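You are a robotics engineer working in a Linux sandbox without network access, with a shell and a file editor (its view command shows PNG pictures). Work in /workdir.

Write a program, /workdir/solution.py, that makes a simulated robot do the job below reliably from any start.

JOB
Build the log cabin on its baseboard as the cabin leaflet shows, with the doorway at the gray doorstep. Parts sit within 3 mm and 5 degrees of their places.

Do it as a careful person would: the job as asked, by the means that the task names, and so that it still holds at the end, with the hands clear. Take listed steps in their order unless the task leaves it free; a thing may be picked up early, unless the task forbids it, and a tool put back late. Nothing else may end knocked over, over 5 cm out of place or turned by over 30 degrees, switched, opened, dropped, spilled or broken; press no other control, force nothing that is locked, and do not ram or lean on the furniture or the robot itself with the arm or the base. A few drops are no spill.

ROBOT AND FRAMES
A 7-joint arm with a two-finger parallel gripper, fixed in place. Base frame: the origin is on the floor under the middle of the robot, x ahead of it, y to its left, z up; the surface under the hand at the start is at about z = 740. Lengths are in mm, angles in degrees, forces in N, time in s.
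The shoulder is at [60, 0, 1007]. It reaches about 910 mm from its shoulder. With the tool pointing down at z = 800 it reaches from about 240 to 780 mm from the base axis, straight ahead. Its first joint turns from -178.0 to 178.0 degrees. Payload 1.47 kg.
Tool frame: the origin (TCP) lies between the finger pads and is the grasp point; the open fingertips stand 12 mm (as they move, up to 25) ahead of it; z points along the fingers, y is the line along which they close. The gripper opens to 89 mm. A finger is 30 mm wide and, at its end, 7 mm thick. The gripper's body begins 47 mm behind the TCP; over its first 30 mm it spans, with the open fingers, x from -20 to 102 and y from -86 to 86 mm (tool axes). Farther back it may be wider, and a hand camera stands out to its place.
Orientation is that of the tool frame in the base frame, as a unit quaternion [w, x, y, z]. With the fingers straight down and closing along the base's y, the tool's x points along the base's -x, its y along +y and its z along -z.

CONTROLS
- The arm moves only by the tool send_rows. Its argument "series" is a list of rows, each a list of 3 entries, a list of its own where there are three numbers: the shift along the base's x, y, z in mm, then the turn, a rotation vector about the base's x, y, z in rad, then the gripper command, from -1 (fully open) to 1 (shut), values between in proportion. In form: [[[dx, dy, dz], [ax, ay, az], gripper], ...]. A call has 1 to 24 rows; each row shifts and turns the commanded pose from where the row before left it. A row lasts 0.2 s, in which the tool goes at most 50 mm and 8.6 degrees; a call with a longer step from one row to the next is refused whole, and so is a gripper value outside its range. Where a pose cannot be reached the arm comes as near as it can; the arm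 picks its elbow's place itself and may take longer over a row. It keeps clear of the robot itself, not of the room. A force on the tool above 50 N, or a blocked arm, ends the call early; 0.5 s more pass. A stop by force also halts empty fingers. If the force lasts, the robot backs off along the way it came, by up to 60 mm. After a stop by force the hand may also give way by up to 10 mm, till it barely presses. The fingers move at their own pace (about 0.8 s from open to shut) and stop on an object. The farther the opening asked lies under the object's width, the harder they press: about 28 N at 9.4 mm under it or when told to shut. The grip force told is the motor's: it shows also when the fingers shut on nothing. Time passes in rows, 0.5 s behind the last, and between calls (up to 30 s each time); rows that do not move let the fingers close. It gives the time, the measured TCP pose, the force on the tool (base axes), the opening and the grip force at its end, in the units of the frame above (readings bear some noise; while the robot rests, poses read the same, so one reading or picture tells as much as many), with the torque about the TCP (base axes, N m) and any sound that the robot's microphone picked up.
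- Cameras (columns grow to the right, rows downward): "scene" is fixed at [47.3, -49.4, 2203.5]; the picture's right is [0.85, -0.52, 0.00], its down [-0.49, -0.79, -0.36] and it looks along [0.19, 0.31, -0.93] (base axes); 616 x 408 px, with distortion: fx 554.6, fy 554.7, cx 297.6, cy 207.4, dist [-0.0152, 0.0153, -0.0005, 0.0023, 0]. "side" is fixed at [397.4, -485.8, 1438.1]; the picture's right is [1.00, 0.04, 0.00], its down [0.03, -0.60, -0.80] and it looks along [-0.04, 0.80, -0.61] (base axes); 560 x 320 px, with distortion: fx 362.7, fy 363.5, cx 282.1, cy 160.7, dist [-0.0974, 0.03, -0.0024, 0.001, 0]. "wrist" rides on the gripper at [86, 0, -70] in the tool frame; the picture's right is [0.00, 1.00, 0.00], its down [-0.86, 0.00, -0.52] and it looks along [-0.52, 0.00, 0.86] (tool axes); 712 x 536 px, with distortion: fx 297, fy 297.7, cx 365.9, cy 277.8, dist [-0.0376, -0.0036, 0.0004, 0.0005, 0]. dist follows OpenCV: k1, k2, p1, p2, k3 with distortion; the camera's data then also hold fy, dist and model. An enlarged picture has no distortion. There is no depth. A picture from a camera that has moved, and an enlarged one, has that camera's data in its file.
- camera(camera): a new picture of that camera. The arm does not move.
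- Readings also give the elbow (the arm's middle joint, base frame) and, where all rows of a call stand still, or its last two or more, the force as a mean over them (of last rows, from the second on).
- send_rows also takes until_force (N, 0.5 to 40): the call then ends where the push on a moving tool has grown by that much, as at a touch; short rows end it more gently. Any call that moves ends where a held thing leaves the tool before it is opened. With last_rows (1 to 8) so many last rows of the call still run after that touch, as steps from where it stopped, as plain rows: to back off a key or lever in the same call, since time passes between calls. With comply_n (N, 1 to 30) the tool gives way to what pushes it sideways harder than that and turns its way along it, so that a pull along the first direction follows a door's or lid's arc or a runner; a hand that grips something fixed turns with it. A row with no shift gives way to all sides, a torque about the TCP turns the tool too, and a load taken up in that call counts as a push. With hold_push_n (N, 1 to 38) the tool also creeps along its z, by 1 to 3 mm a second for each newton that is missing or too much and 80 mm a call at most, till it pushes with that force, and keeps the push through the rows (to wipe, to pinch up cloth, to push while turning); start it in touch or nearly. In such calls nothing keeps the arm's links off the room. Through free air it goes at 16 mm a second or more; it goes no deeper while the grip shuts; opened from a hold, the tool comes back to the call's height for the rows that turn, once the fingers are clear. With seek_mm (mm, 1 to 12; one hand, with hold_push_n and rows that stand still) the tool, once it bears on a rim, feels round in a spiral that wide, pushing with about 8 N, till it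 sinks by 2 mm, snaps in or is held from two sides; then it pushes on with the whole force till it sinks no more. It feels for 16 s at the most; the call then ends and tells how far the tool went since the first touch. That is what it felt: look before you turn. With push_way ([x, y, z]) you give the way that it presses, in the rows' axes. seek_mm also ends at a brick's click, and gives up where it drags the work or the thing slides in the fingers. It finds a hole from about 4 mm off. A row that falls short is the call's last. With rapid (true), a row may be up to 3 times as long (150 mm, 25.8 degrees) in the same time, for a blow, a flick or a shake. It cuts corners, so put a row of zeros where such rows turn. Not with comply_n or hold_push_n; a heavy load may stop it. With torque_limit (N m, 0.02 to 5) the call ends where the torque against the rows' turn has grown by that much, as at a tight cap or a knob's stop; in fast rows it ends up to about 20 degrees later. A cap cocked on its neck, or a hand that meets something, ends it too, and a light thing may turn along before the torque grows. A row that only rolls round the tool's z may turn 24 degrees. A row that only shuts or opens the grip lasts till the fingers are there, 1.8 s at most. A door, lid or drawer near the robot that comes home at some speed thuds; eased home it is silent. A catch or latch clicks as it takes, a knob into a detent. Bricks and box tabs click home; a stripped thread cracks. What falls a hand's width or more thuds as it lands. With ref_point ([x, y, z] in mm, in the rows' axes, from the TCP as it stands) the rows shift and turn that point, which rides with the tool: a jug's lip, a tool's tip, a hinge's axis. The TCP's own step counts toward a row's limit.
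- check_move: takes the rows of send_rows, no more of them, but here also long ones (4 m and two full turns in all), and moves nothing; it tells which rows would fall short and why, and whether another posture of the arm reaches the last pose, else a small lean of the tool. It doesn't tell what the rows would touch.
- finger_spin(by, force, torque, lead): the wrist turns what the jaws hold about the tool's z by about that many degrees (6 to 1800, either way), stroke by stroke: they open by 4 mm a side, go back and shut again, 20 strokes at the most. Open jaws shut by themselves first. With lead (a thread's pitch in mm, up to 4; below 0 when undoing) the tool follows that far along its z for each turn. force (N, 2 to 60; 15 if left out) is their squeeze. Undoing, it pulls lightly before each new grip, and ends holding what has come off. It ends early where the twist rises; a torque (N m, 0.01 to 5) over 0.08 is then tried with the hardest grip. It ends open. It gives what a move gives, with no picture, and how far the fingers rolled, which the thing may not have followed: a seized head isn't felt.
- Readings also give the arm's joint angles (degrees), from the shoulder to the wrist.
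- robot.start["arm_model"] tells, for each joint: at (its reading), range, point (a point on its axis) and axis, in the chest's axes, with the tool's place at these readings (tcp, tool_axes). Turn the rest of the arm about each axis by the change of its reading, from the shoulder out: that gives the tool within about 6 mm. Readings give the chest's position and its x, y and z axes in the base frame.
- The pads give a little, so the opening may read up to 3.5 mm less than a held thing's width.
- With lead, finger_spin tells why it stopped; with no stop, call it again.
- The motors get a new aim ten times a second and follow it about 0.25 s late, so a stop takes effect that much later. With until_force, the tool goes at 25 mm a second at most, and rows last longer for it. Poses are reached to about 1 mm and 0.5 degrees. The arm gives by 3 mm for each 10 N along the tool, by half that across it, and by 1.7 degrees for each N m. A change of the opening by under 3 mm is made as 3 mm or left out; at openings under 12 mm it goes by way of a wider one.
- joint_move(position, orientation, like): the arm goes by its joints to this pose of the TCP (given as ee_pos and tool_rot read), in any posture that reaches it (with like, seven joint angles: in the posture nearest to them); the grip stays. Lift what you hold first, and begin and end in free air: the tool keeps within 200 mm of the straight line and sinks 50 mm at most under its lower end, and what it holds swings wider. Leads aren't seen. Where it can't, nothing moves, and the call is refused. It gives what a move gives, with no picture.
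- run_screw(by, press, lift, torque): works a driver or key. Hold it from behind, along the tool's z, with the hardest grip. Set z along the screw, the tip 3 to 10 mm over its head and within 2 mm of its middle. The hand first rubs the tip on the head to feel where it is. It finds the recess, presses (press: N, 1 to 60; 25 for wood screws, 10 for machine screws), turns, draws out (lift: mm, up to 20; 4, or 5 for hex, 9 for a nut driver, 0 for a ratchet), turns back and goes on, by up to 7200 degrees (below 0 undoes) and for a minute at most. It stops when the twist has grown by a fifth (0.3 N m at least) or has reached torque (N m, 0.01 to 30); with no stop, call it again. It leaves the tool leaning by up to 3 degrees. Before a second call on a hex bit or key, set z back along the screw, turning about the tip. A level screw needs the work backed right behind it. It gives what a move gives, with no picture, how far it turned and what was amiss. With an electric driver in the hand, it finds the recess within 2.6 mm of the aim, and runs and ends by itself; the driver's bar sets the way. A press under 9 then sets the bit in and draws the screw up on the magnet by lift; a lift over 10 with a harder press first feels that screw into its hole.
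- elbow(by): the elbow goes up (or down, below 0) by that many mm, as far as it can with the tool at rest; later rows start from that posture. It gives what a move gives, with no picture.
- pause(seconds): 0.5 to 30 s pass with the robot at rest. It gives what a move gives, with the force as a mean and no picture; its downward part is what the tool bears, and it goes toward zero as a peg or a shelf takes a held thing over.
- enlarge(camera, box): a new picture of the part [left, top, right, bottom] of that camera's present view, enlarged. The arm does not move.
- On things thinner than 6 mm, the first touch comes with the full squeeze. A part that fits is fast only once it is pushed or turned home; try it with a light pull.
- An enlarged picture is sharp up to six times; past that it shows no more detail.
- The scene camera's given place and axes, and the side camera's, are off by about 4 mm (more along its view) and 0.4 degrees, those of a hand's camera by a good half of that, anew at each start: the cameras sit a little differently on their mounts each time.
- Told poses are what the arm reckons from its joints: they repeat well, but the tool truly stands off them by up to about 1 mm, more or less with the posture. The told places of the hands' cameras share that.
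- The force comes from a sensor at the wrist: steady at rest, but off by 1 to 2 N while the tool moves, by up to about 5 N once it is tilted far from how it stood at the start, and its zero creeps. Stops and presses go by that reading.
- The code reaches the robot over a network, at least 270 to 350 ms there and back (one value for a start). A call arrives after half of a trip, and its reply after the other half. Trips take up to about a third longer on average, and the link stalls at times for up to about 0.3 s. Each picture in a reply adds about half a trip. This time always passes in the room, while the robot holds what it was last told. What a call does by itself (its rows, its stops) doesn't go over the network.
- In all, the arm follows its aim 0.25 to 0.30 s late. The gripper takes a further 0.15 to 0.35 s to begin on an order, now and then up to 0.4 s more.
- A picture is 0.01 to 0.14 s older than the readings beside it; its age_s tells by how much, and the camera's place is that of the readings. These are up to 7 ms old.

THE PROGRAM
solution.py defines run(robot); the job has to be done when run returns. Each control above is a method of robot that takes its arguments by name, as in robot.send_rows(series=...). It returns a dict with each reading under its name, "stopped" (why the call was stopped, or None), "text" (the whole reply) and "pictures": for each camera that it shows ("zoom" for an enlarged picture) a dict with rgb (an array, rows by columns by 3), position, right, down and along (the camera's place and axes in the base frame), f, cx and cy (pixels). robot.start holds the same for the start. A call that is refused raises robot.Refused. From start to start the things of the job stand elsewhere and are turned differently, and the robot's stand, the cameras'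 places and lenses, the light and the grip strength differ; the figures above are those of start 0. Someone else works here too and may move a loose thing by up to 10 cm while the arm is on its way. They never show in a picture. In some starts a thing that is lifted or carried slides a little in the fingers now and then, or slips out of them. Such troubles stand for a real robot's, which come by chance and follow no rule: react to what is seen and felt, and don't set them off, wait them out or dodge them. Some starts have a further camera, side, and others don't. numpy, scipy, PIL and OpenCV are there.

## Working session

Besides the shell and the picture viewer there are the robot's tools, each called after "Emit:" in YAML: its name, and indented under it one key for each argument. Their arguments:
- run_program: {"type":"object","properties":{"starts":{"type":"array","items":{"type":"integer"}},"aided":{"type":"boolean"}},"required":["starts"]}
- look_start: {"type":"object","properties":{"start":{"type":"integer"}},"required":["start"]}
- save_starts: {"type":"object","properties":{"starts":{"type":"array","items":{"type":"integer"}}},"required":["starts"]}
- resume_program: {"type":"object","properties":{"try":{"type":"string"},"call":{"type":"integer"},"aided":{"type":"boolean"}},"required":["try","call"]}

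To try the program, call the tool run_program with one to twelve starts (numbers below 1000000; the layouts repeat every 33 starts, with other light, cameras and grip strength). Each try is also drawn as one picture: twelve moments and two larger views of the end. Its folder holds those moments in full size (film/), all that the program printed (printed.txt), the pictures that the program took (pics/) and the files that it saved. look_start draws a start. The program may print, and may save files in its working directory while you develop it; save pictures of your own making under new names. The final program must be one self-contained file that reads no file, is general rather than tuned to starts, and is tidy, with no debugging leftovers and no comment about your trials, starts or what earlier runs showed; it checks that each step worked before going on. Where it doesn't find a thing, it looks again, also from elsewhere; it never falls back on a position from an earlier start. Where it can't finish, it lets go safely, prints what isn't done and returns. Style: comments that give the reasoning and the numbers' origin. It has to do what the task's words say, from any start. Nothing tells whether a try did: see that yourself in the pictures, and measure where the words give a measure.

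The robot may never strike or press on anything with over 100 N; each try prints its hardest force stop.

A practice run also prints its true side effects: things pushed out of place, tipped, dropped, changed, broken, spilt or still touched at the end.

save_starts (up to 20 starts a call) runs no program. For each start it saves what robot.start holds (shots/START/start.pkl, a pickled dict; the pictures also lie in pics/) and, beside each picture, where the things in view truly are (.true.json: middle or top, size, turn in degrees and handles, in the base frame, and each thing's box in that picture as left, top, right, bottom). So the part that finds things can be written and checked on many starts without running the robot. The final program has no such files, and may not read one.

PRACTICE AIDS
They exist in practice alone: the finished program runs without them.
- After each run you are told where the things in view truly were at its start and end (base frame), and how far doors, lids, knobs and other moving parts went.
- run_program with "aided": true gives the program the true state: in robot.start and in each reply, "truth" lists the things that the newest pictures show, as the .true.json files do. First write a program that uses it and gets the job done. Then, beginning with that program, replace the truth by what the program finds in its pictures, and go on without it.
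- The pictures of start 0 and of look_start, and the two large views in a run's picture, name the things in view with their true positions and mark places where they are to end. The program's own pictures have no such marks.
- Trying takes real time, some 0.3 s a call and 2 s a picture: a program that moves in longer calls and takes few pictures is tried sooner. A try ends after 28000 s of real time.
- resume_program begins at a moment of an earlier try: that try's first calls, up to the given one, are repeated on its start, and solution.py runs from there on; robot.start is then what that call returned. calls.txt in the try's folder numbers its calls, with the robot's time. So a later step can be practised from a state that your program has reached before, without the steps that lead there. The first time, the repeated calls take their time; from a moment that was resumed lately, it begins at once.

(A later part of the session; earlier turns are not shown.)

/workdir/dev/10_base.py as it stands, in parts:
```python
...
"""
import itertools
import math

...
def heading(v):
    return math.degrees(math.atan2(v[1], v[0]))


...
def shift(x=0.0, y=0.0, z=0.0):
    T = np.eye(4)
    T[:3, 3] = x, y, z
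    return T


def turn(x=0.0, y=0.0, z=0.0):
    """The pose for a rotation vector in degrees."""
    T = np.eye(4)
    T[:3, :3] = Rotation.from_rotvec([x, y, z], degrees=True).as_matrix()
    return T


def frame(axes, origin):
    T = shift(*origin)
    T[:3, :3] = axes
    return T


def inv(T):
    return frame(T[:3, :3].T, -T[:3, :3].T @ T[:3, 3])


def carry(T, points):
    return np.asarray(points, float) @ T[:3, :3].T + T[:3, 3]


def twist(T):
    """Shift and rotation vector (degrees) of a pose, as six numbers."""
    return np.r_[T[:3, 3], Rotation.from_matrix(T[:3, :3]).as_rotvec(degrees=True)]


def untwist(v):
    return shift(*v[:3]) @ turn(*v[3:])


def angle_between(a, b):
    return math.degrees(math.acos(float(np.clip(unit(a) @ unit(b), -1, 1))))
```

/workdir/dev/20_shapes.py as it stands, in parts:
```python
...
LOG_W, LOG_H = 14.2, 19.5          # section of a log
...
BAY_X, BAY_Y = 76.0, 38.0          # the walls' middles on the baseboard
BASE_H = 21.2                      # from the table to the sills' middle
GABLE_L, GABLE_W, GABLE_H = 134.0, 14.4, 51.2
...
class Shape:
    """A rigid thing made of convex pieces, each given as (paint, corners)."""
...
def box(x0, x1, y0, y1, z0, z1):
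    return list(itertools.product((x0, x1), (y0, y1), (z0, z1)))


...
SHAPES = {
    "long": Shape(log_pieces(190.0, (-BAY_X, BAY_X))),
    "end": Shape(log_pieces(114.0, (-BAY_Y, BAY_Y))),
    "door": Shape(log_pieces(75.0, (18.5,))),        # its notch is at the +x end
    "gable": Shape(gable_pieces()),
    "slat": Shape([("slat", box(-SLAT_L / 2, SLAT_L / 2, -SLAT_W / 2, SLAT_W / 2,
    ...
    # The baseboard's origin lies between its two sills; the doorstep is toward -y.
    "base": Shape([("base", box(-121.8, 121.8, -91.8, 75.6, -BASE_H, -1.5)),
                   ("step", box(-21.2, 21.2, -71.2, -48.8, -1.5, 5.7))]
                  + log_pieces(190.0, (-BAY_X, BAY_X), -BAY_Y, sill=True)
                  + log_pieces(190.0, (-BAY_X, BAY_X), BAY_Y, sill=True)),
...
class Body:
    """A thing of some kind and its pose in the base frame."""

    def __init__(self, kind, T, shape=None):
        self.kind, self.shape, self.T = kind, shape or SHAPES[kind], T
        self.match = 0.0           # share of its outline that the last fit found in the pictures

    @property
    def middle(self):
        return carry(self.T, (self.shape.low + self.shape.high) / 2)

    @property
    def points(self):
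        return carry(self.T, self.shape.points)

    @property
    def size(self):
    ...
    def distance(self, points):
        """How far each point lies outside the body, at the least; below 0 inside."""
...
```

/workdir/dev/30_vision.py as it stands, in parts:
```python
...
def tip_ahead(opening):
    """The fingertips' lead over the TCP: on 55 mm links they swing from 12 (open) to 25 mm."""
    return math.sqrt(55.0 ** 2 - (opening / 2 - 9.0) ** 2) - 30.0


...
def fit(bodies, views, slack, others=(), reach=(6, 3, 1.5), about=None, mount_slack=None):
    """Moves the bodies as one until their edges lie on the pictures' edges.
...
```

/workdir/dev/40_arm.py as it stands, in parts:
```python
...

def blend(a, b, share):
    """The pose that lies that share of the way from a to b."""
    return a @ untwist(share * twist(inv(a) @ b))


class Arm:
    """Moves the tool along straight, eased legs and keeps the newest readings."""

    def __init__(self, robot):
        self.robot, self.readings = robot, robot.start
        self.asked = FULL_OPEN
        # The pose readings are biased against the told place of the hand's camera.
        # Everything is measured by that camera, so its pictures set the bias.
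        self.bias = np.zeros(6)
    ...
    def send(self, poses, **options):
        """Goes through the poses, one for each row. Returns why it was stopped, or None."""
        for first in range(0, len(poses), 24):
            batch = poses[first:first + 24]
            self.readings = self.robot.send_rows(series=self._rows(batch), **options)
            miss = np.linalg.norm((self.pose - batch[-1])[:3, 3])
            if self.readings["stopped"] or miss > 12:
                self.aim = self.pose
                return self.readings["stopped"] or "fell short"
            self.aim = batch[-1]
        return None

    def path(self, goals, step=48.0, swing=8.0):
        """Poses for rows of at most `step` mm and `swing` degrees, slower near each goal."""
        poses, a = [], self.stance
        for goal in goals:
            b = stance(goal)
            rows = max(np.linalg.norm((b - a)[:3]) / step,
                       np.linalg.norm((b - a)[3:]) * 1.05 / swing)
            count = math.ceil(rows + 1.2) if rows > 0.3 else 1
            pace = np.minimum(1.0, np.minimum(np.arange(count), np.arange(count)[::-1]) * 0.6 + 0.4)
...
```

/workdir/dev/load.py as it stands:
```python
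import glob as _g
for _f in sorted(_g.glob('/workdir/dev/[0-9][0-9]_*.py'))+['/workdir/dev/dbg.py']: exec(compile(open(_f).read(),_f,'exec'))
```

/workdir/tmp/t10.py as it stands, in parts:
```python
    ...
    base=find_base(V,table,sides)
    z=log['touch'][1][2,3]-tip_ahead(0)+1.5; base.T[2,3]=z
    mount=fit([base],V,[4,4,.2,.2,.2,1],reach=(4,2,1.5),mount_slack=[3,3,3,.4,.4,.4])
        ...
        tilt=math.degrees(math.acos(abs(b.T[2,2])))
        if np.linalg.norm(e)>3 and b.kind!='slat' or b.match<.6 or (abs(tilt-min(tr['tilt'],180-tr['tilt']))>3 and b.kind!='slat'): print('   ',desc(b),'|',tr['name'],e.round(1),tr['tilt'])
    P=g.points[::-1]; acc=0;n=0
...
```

View /workdir/tmp/a.png

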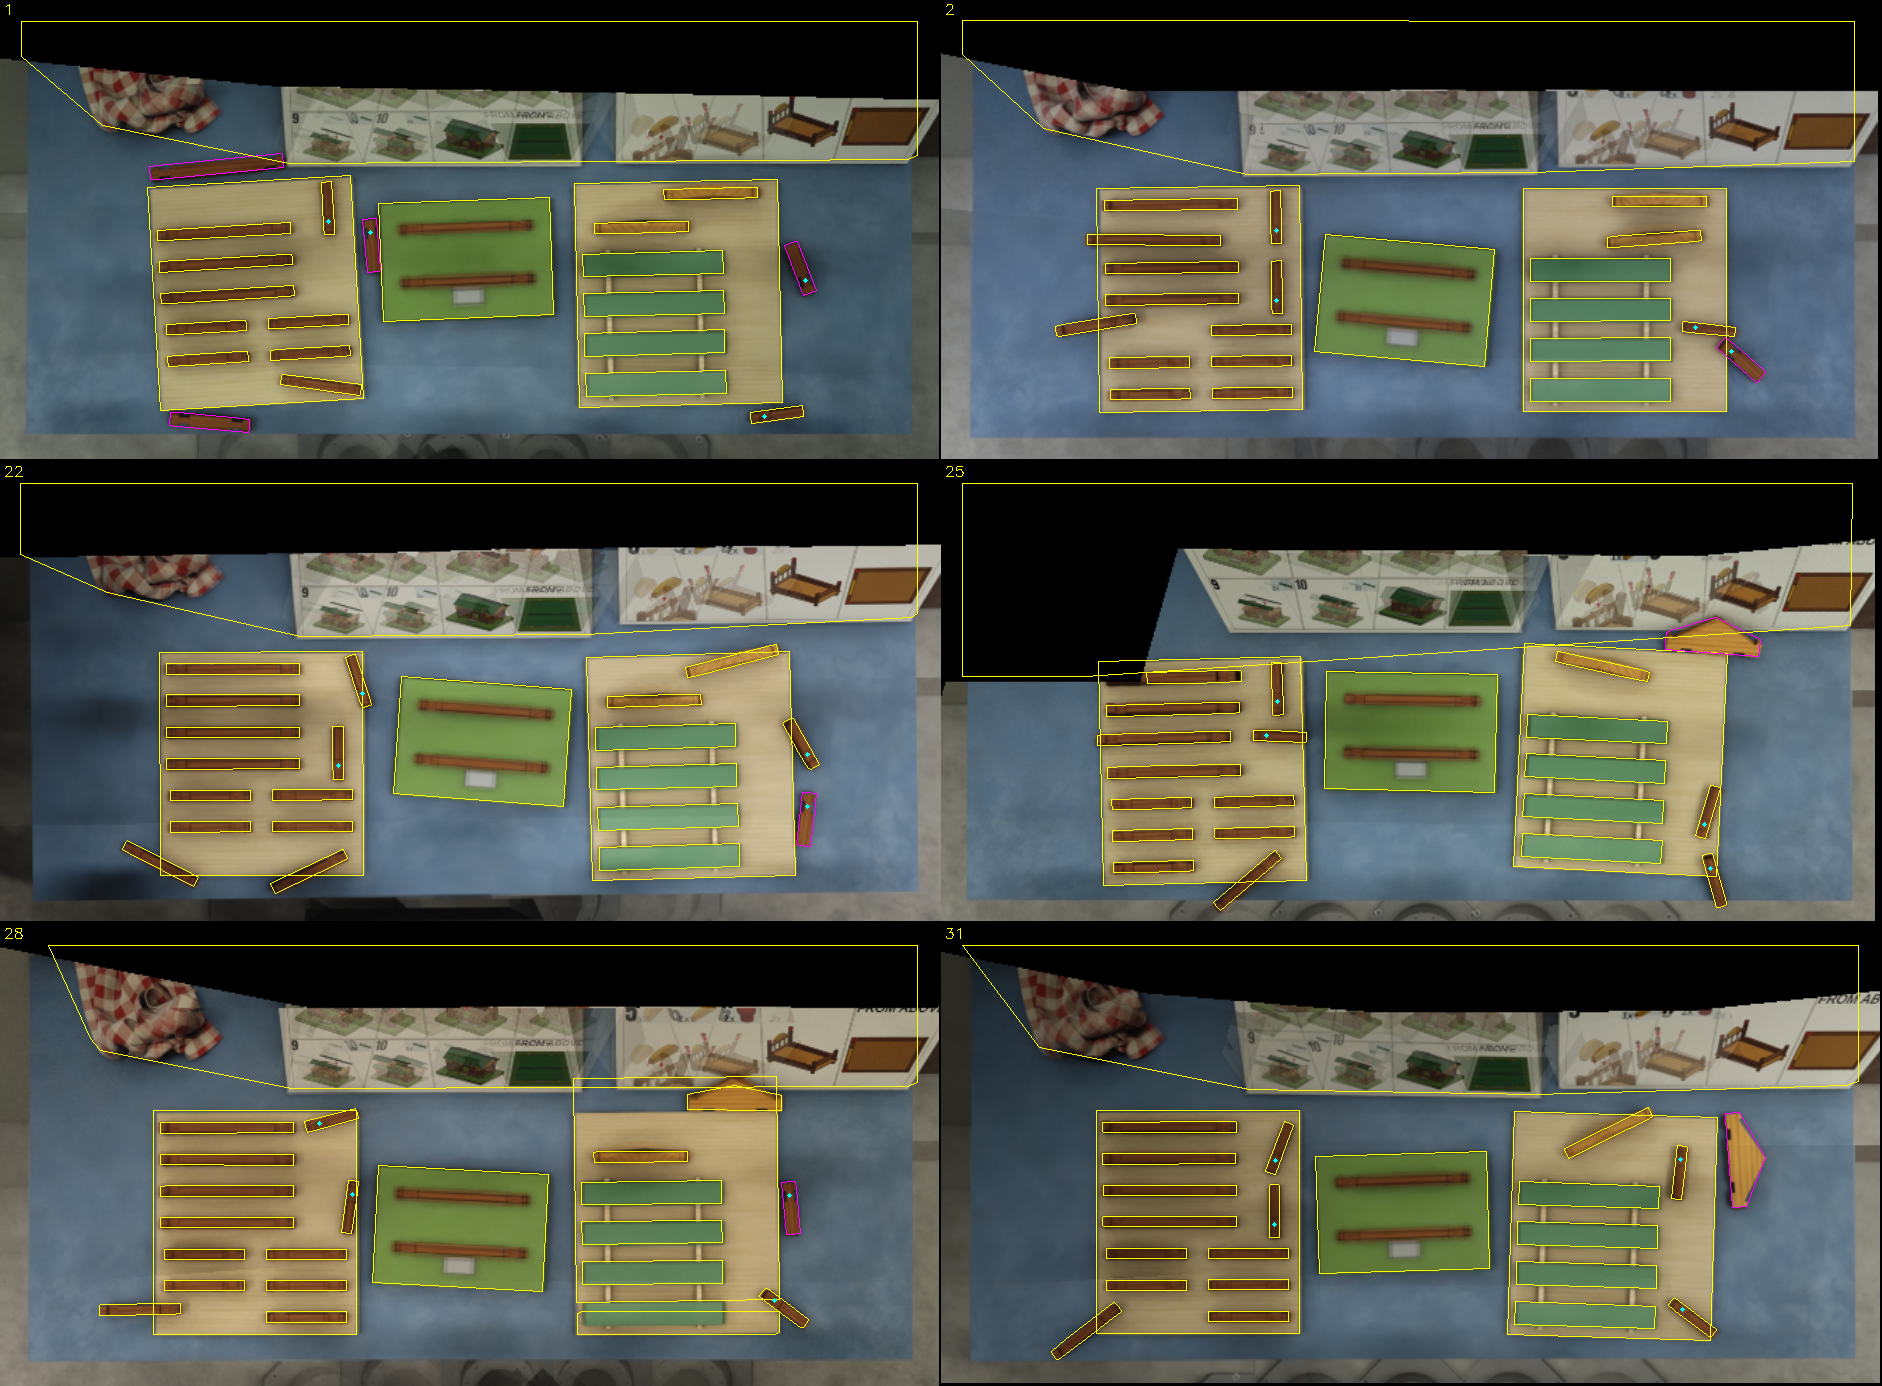

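```bash
cd /workdir && python3 - <<'E'
s=open('dev/10_base.py').read()
s=s.replace('''    T[:3, :3] = Rotation.from_rotvec([x, y, z], degrees=True).as_matrix()
''','''    T[:3, :3] = cv2.Rodrigues(np.radians([x, y, z], dtype=float))[0]
''')
s=s.replace("import itertools\n","import functools\nimport itertools\n")
s=s.replace('''def angle_between''','''def blend(a, b, share):
    """The pose that lies that share of the way from a to b."""
    return a @ untwist(share * twist(inv(a) @ b))


def angle_between''')
open('dev/10_base.py','w').write(s)

s=open('dev/20_shapes.py').read()
s=s.replace('''("base", box(-121.8, 121.8, -91.8, 75.6, -BASE_H, -1.5)),
                   ("step", box(-21.2, 21.2, -71.2, -48.8, -1.5, 5.7))]''','''("base", box(-121.8, 121.8, -91.8, 75.6, -BASE_H, -1.5)
                    + box(-118.8, 118.8, -88.8, 72.6, -BASE_H, 0)),
                   ("step", box(-21.2, 21.2, -71.2, -48.8, 0, 5.7))]''')
s=s.replace("BASE_H = 21.2                      # from the table to the sills' middle","BASE_H = 21.2                      # the baseboard's thickness")
open('dev/20_shapes.py','w').write(s)

s=open('dev/35_world.py').read()
s=s.replace('''        """How much each cell looks like one of the paints, as a mean of the views that show it."""''','''        """How much each cell looks like one of the paints: a mean of the views, NaN if unseen."""''')
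s=s.replace("return total / (count + 0.1)","return total / np.where(count > 0, count, np.nan)")
a=s.index("    def _find_boards"); b=s.index("    @property\n    def cabin")
s=s[:a]+'''    def _find_boards(self, views, grid):
        """A board is a pale rectangle of known size with the table's blue round it."""
        pale = np.nan_to_num(grid.share(views, ("board", "slat") + WOOD, spread=0.15))
        blue = np.nan_to_num(grid.share(views, ["table"]))
        inner = ((SHAPES["board"].high - SHAPES["board"].low)[:2] / grid.cell).round().astype(int)
        outer = inner + 8
        middle, best, yaws = np.array(pale.shape[::-1]) / 2, np.zeros(pale.shape), 0.0
        for yaw in np.arange(-20.0, 20.1, 2.0):
            M = cv2.getRotationMatrix2D(middle, yaw, 1)
            sums = [cv2.boxFilter(cv2.warpAffine(image, M, pale.shape[::-1]), -1, tuple(window),
                                  normalize=False, borderType=cv2.BORDER_CONSTANT)
                    for image, window in ((pale - blue, inner), (blue, outer), (blue, inner))]
            score = sums[0] / inner.prod() + (sums[1] - sums[2]) / (outer.prod() - inner.prod())
            score = cv2.warpAffine(score, M, pale.shape[::-1], flags=cv2.WARP_INVERSE_MAP)
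            best, yaws = np.maximum(best, score), np.where(score > best, yaw, yaws)
        boards = []
        while best.max() > 0.8:
            cell = np.unravel_index(best.argmax(), best.shape)
            middle = grid.points[cell]
            board = Body("board", shift(*middle[:2], self.table[2, 3])
                         @ turn(z=heading(self.table[:3, 0]) + yaws[cell]))
            fit([board], views, [5, 5, 0.3, 0.05, 0.05, 2], [self.base], reach=(8, 4, 2))
            boards.append(board)
            best[np.linalg.norm(grid.points - middle, axis=2) < 280] = 0
        return boards

    def _find_lumps(self, views, grid):
        """Whatever else hides the table: the leaflets and the cloth. They get a leaflet's slope."""
        other = (grid.share(views, ["table"]) < 0.2) & (grid.share(views, WOOD) < 0.4)
        other = (other & ~grid.footprint(self.boards + [self.base], 12)).astype(np.uint8)
        other = cv2.morphologyEx(other, cv2.MORPH_OPEN, disc(3))
        other = cv2.morphologyEx(other, cv2.MORPH_CLOSE, disc(5))
        lumps = []
        for patch in blobs(cv2.morphologyEx(other, cv2.MORPH_OPEN, disc(7)), 3000 / grid.cell ** 2):
            cells = carry(inv(self.table), grid.points[patch])[:, :2].astype(np.float32)
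            rim = cv2.approxPolyDP(cv2.convexHull(cells), 4.0, True)[:, 0]
            if len(rim) > 2:
                corners = [(x, y + z * math.tan(math.radians(LEAFLET_LEAN)), z)
                           for x, y in rim for z in (0, 300)]
                lumps.append(Body("lump", self.table, Shape([("table", corners)])))
        return lumps

'''+s[b:]
s=s.replace('''        return [shift(z=LOG_H / 2)] + [shift(y=-side * 4, z=GABLE_W / 2) @ turn(x=-side * 90)
                                       for side in (-1, 1)]''','''        # It stands, lies flat, or leans on something.
        return [shift(z=LOG_H / 2)] + [shift(y=-side * 4, z=z) @ turn(x=-side * tilt) for side in
                                       (-1, 1) for z, tilt in ((GABLE_W / 2, 90), (18, 60))]''')
s=s.replace("share = grid.share(views, paints, self.placed + self.loose)","share = np.nan_to_num(grid.share(views, paints, self.placed + self.loose))")
s=s.replace("roll = 15 if body.kind == \"gable\" else 4","roll = {\"gable\": 15, \"slat\": 3}.get(body.kind, 1)     # a log's roll hardly shows")
a=s.index("    def clearance"); b=s.index("    def discover")
s=s[:a]+'''    def clearance(self, points, skip=(), enough=15.0):
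        """The least distance of the points from the table and all that is on it, up to `enough`."""
        low, high = points.min(0), points.max(0)
        least = min(enough, low[2] - self.table[2, 3])
        for body in self.things + self.lumps:
            corners = body.points
            near = ((points > corners.min(0) - least) & (points < corners.max(0) + least)).all(1) \\
                if (low < corners.max(0) + least).all() and (high > corners.min(0) - least).all() else []
            if body not in skip and np.any(near):
                least = min(least, body.distance(points[near]).min())
            if least < 0:
                break
        return least

'''+s[b:]
open('dev/35_world.py','w').write(s)

s=open('dev/40_arm.py').read()
a=s.index("def blend"); b=s.index("class Arm")
s=s[:a]+'''def shell(x0, x1, y0, y1, z0, z1, step):
    """Points on the faces of a box."""
    lines = [np.linspace(a, b, math.ceil(abs(b - a) / step) + 1)
             for a, b in ((x0, x1), (y0, y1), (z0, z1))]
    points = np.stack(np.meshgrid(*lines), -1).reshape(-1, 3)
    return points[((points == [x0, y0, z0]) | (points == [x1, y1, z1])).any(1)]


@functools.lru_cache(None)
def hand_points(opening):
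    """Points on the hand in the tool frame. All but the fingers have 5 mm to spare."""
    tip, half = tip_ahead(opening), opening / 2
    # A finger is 7 mm thick at its end and 32 mm at its joint, 60 mm farther back.
    fingers = [(x, side * (half + share * (7 + 0.42 * back)), tip - back)
               for x in (-15, -7.5, 0, 7.5, 15) for side in (-1, 1) for share in (0, 0.5, 1)
               for back in (0, 2.5, 5, 8, 12, 16, 21, 28, 36, 44)]
    return np.vstack([fingers,
                      shell(-25, 25, -half - 46, half + 46, -90, tip - 50, 12),     # linkage
                      shell(-43, 43, -62, 62, -150, -77, 16),                       # housing
                      shell(60, 107, -28, 28, -150, -50, 14),                       # camera
                      shell(-67, 55, -55, 55, -310, -95, 28)])                      # wrist


'''+s[b:]
s=s.replace('''            miss = np.linalg.norm((self.pose - batch[-1])[:3, 3])
            if self.readings["stopped"] or miss > 12:
                self.aim = self.pose
                return self.readings["stopped"] or "fell short"
            self.aim = batch[-1]
        return None
''','''            self.aim = batch[-1]
            if self.readings["stopped"]:
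                self.aim = self.pose
                return self.readings["stopped"]
        for _ in range(4):
            if np.linalg.norm((self.pose - self.aim)[:3, 3]) < 4:
                return None
            self.readings = self.robot.pause(seconds=0.5)      # the arm lags on fast swings
        self.aim = self.pose
        return "the arm fell short"
''')
open('dev/40_arm.py','w').write(s)
E
sed -i "s/tip_ahead(0)+1.5/tip_ahead(0)/; s/ or b.match<.6 or / or b.match<.5 or /; s/if np.linalg.norm(e)>3 and b.kind!='slat'/if np.linalg.norm(e)>3 and b.kind not in('slat','gable')/" tmp/t10.py; python3 tmp/t10.py 1 2 22 25 28 31
```

```text
1 [1281.  595.] base [409.  373.4 756.3] yaw -42.9 pitch -0.1 roll -0.0 m 0.76 mount [-0.87 -1.03  1.68  0.11  0.19 -0.03] table z 740.4
 boards [np.float64(0.8), np.float64(0.79)] lumps 3 parts {'long': 4, 'end': 6, 'door': 4, 'gable': 2, 'slat': 4} t 4 6
2 [1278.  595.] base [448.8 179.3 755.9] yaw -95.0 pitch -0.0 roll -0.1 m 0.73 mount [-0.64  1.57 -1.41 -0.18  0.09  0.13] table z 740.2
 boards [np.float64(0.76), np.float64(0.76)] lumps 3 parts {'long': 4, 'end': 6, 'door': 4, 'gable': 2, 'slat': 4} t 4 4
    long [585.5 513.8 760.7] yaw -89.3 pitch 0.9 roll -3.5 m 0.83 | long wall log [-0.5  0.8  1.7] 0
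22 [1283.  595.] base [423.3 -42.3 755.9] yaw -94.9 pitch 0.0 roll 0.0 m 0.73 mount [ 0.58  0.51  5.34 -0.17  0.32  0.07] table z 740.2
 boards [np.float64(0.7), np.float64(0.72)] lumps 3 parts {'long': 4, 'end': 6, 'door': 4, 'gable': 3, 'slat': 4} t 3 6
    gable [ 635.4 -636.2  752.1] yaw -67.6 pitch -16.3 roll 49.9 m 0.37 | doorway log [ 219.4 -139.2   -2.9] 16
    long [530.9 313.1 759. ] yaw -90.5 pitch 0.3 roll -4.6 m 0.82 | long wall log [-0.1  1.1 -0. ] 0
    door [ 415.5 -497.2  757.4] yaw -150.7 pitch -8.5 roll -8.9 m 0.67 | doorway log [-0.5 -0.2  2.4] 16
25 [1273.  595.] base [408.  431.3 755.6] yaw -46.2 pitch 0.1 roll 0.0 m 0.76 mount [ 1.36  1.24 -3.89 -0.18  0.13 -0.14] table z 739.8
 boards [np.float64(0.76), np.float64(0.65)] lumps 1 parts {'long': 3, 'end': 6, 'door': 4, 'gable': 3, 'slat': 4} t 3 5
    gable [811.4 223.  762. ] yaw 130.5 pitch 0.5 roll 55.1 m 0.74 | cabin gable [143.4 -81.  -13. ] 0
    long [190.5 694.6 760.4] yaw -43.5 pitch -0.1 roll -4.4 m 0.77 | long wall log [-0.5 -0.4  1.4] 0
    long [129.1 630.4 759.8] yaw -43.7 pitch 0.2 roll 4.3 m 0.73 | long wall log [0.1 0.4 0.8] 0
    gable [244.3 704.6 787.3] yaw -43.5 pitch -1.9 roll 3.1 m 0.56 | long wall log [ 22.3 -23.4  28.3] 0
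28 [1281.  598.] base [254.  440.5 756.5] yaw -47.9 pitch 0.0 roll 0.0 m 0.74 mount [-0.09 -0.49 -0.33 -0.09  0.08 -0.14] table z 739.8
 boards [np.float64(0.69), np.float64(0.77)] lumps 3 parts {'long': 4, 'end': 7, 'door': 5, 'gable': 2, 'slat': 4} t 4 5
    gable [667.9 299.9 764. ] yaw -45.3 pitch -0.1 roll -49.5 m 0.73 | cabin gable [158.9 -31.1 -11. ] 0
    end [870.3 201.5 753.1] yaw -42.9 pitch -5.1 roll 0.1 m 0.30 | doorway log [262.3  73.5   6.1] 90
    long [120.6 777.6 758.8] yaw -44.9 pitch -0.5 roll -4.2 m 0.80 | long wall log [ 0.6 -0.4 -0.2] 0
    door [845.3 179.8 752. ] yaw 133.9 pitch -3.6 roll 1.6 m 0.33 | doorway log [237.3  51.8   5. ] 90
    door [608.9 127.2 748.6] yaw 50.3 pitch 0.3 roll 87.0 m 0.76 | doorway log [ 0.9 -0.8  1.6] 90
31 [1281.  595.] base [411.  456.6 756.8] yaw -43.1 pitch 0.1 roll 0.2 m 0.73 mount [ 0.12 -0.3  -0.98 -0.1   0.31 -0.  ] table z 740.9
 boards [np.float64(0.77), np.float64(0.77)] lumps 2 parts {'long': 4, 'end': 7, 'door': 7, 'gable': 2, 'slat': 4} t 3 5
    end [1032.   193.   750.6] yaw -40.6 pitch -9.1 roll 0.4 m 0.31 | doorway log [302.  -24.   -8.4] 0
    gable [813.  162.9 749.9] yaw 49.3 pitch 0.1 roll 87.2 m 0.68 | doorway log [ 83.  -54.1  -9.1] 0
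    door [992.2 179.5 752.9] yaw -47.5 pitch 8.1 roll -1.8 m 0.34 | doorway log [262.2 -37.5  -6.1] 0
    door [942.3 263.5 747. ] yaw -59.4 pitch -7.9 roll -0.2 m 0.31 | doorway log [212.3  46.5 -12. ] 0
    door [597.1  57.7 761.8] yaw 97.6 pitch 0.6 roll -0.1 m 0.78 | doorway log [1.1 0.7 2.8] 0
    door [925.6 256.1 748.6] yaw -60.2 pitch -5.7 roll 89.7 m 0.32 | doorway log [195.6  39.1 -10.4] 0
```

View /workdir/tmp/a.png

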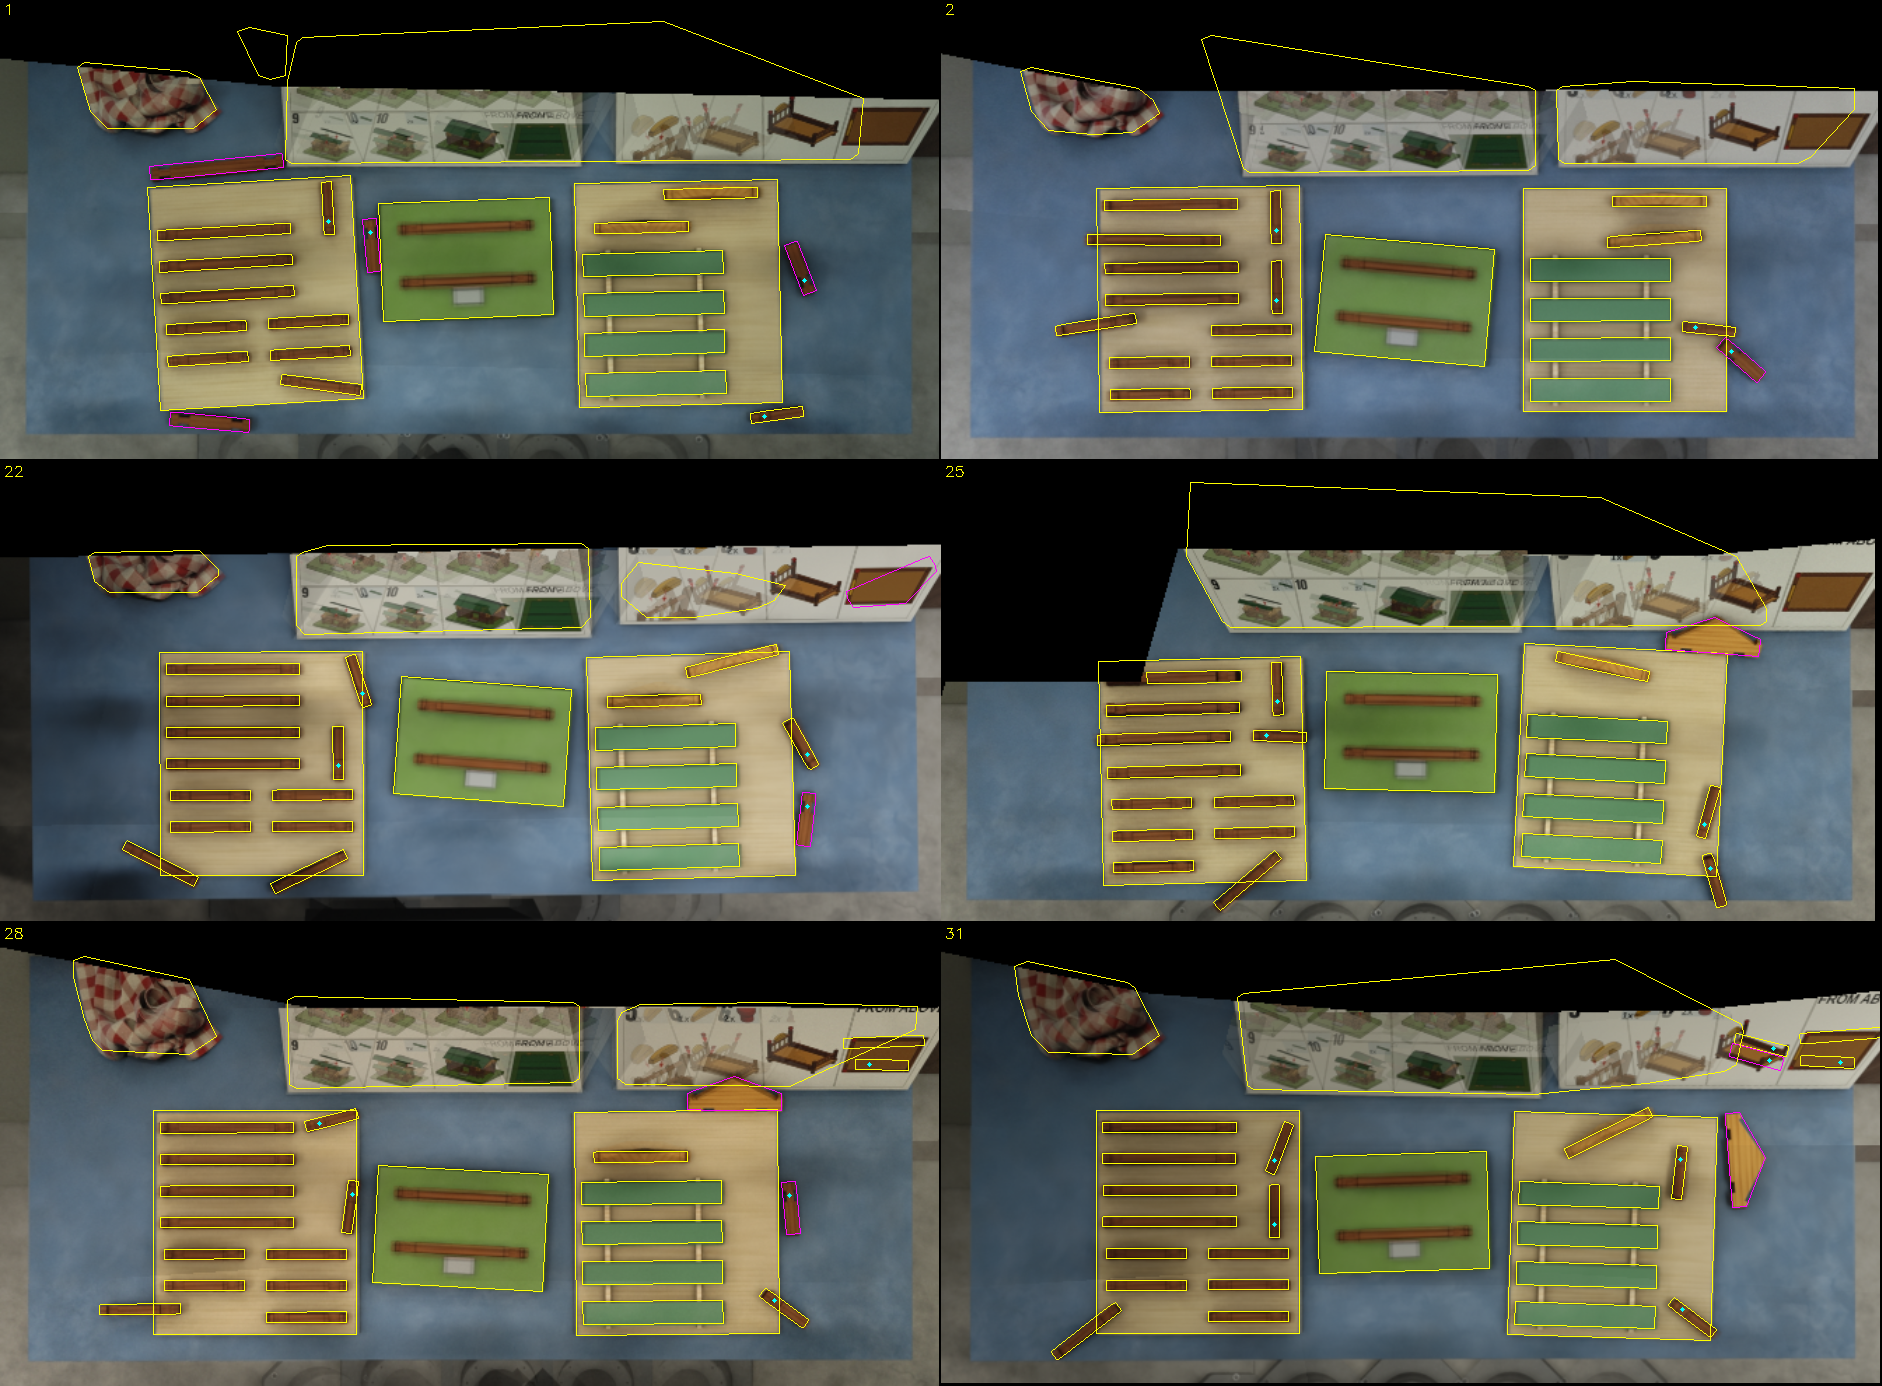

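```bash
cd /workdir; ls; ls dev tmp | head -80; cat dev/mk.sh dev/load.py dev/dbg.py
```

```text
dev
pics
runs
shots
solution.py
start0
tmp
dev:
10_base.py
20_shapes.py
30_vision.py
35_world.py
40_arm.py
dbg.py
e1.py
e2.py
e3.py
e4.py
e5.py
e6.py
e7.py
load.py
mk.sh
xlib.py

tmp:
a.png
b.png
bp.py
mont.py
pfit.py
pfit2.py
sc0.png
sc18.png
sc27.png
sc9.png
t1.py
t10.py
t2.py
t3.py
t4.py
t5.py
t6.py
t7.py
t8.py
t9.py
#!/bin/bash
# usage: mk.sh [extra files] -> solution.py
cd /workdir && cat dev/[0-9][0-9]_*.py "$@" > solution.py
import glob as _g
for _f in sorted(_g.glob('/workdir/dev/[0-9][0-9]_*.py'))+['/workdir/dev/dbg.py']: exec(compile(open(_f).read(),_f,'exec'))
import glob, json, os, pickle, time
from PIL import Image
np.set_printoptions(precision=2,suppress=True,linewidth=200)
def loadpic(f):
    p=json.load(open(f.replace('.png','.json')))
    p['rgb']=np.array(Image.open(f).convert('RGB')); return p
def overlay(view,bodies,others=(),s=1.5,gam=0.7):
    im=cv2.resize((255*(view.rgb.clip(0,255)/255)**gam).astype('u1'),None,fx=s,fy=s,interpolation=cv2.INTER_CUBIC)
    for b in bodies:
        e=Edges(b,view,list(bodies)+list(others),1.5)
        if not e.count: continue
        g,w=e.pull(np.zeros(e.count),0.4)
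        for u,ww,su in zip(view.project(e.at)[0],w,e.sure):
            c=((0,255,0) if su else (0,255,255)) if ww>.4 else ((255,0,0) if su else (255,0,255))
            cv2.circle(im,tuple(int(x) for x in ((u+.5)*s-.5)*16),16,c,-1,cv2.LINE_AA,4)
    return im
def sheet(ims,out,cols,labels=None):
    w=max(i.shape[1] for i in ims);h=max(i.shape[0] for i in ims); rows=(len(ims)+cols-1)//cols
    M=np.zeros((h*rows,w*cols,3),'u1')
    for k,i in enumerate(ims):
        M[(k//cols)*h:(k//cols)*h+i.shape[0],(k%cols)*w:(k%cols)*w+i.shape[1]]=i
        if labels: cv2.putText(M,str(labels[k]),((k%cols)*w+3,(k//cols)*h+14),0,.5,(255,255,0))
    Image.fromarray(M).save(out)
def desc(b):
    T=b.T; return '%s %s yaw %.1f pitch %.1f roll %.1f m %.2f'%(b.kind,b.middle.round(1),heading(T[:3,0]),math.degrees(math.asin(T[2,0])),math.degrees(math.atan2(T[2,1],T[2,2])),b.match)
```

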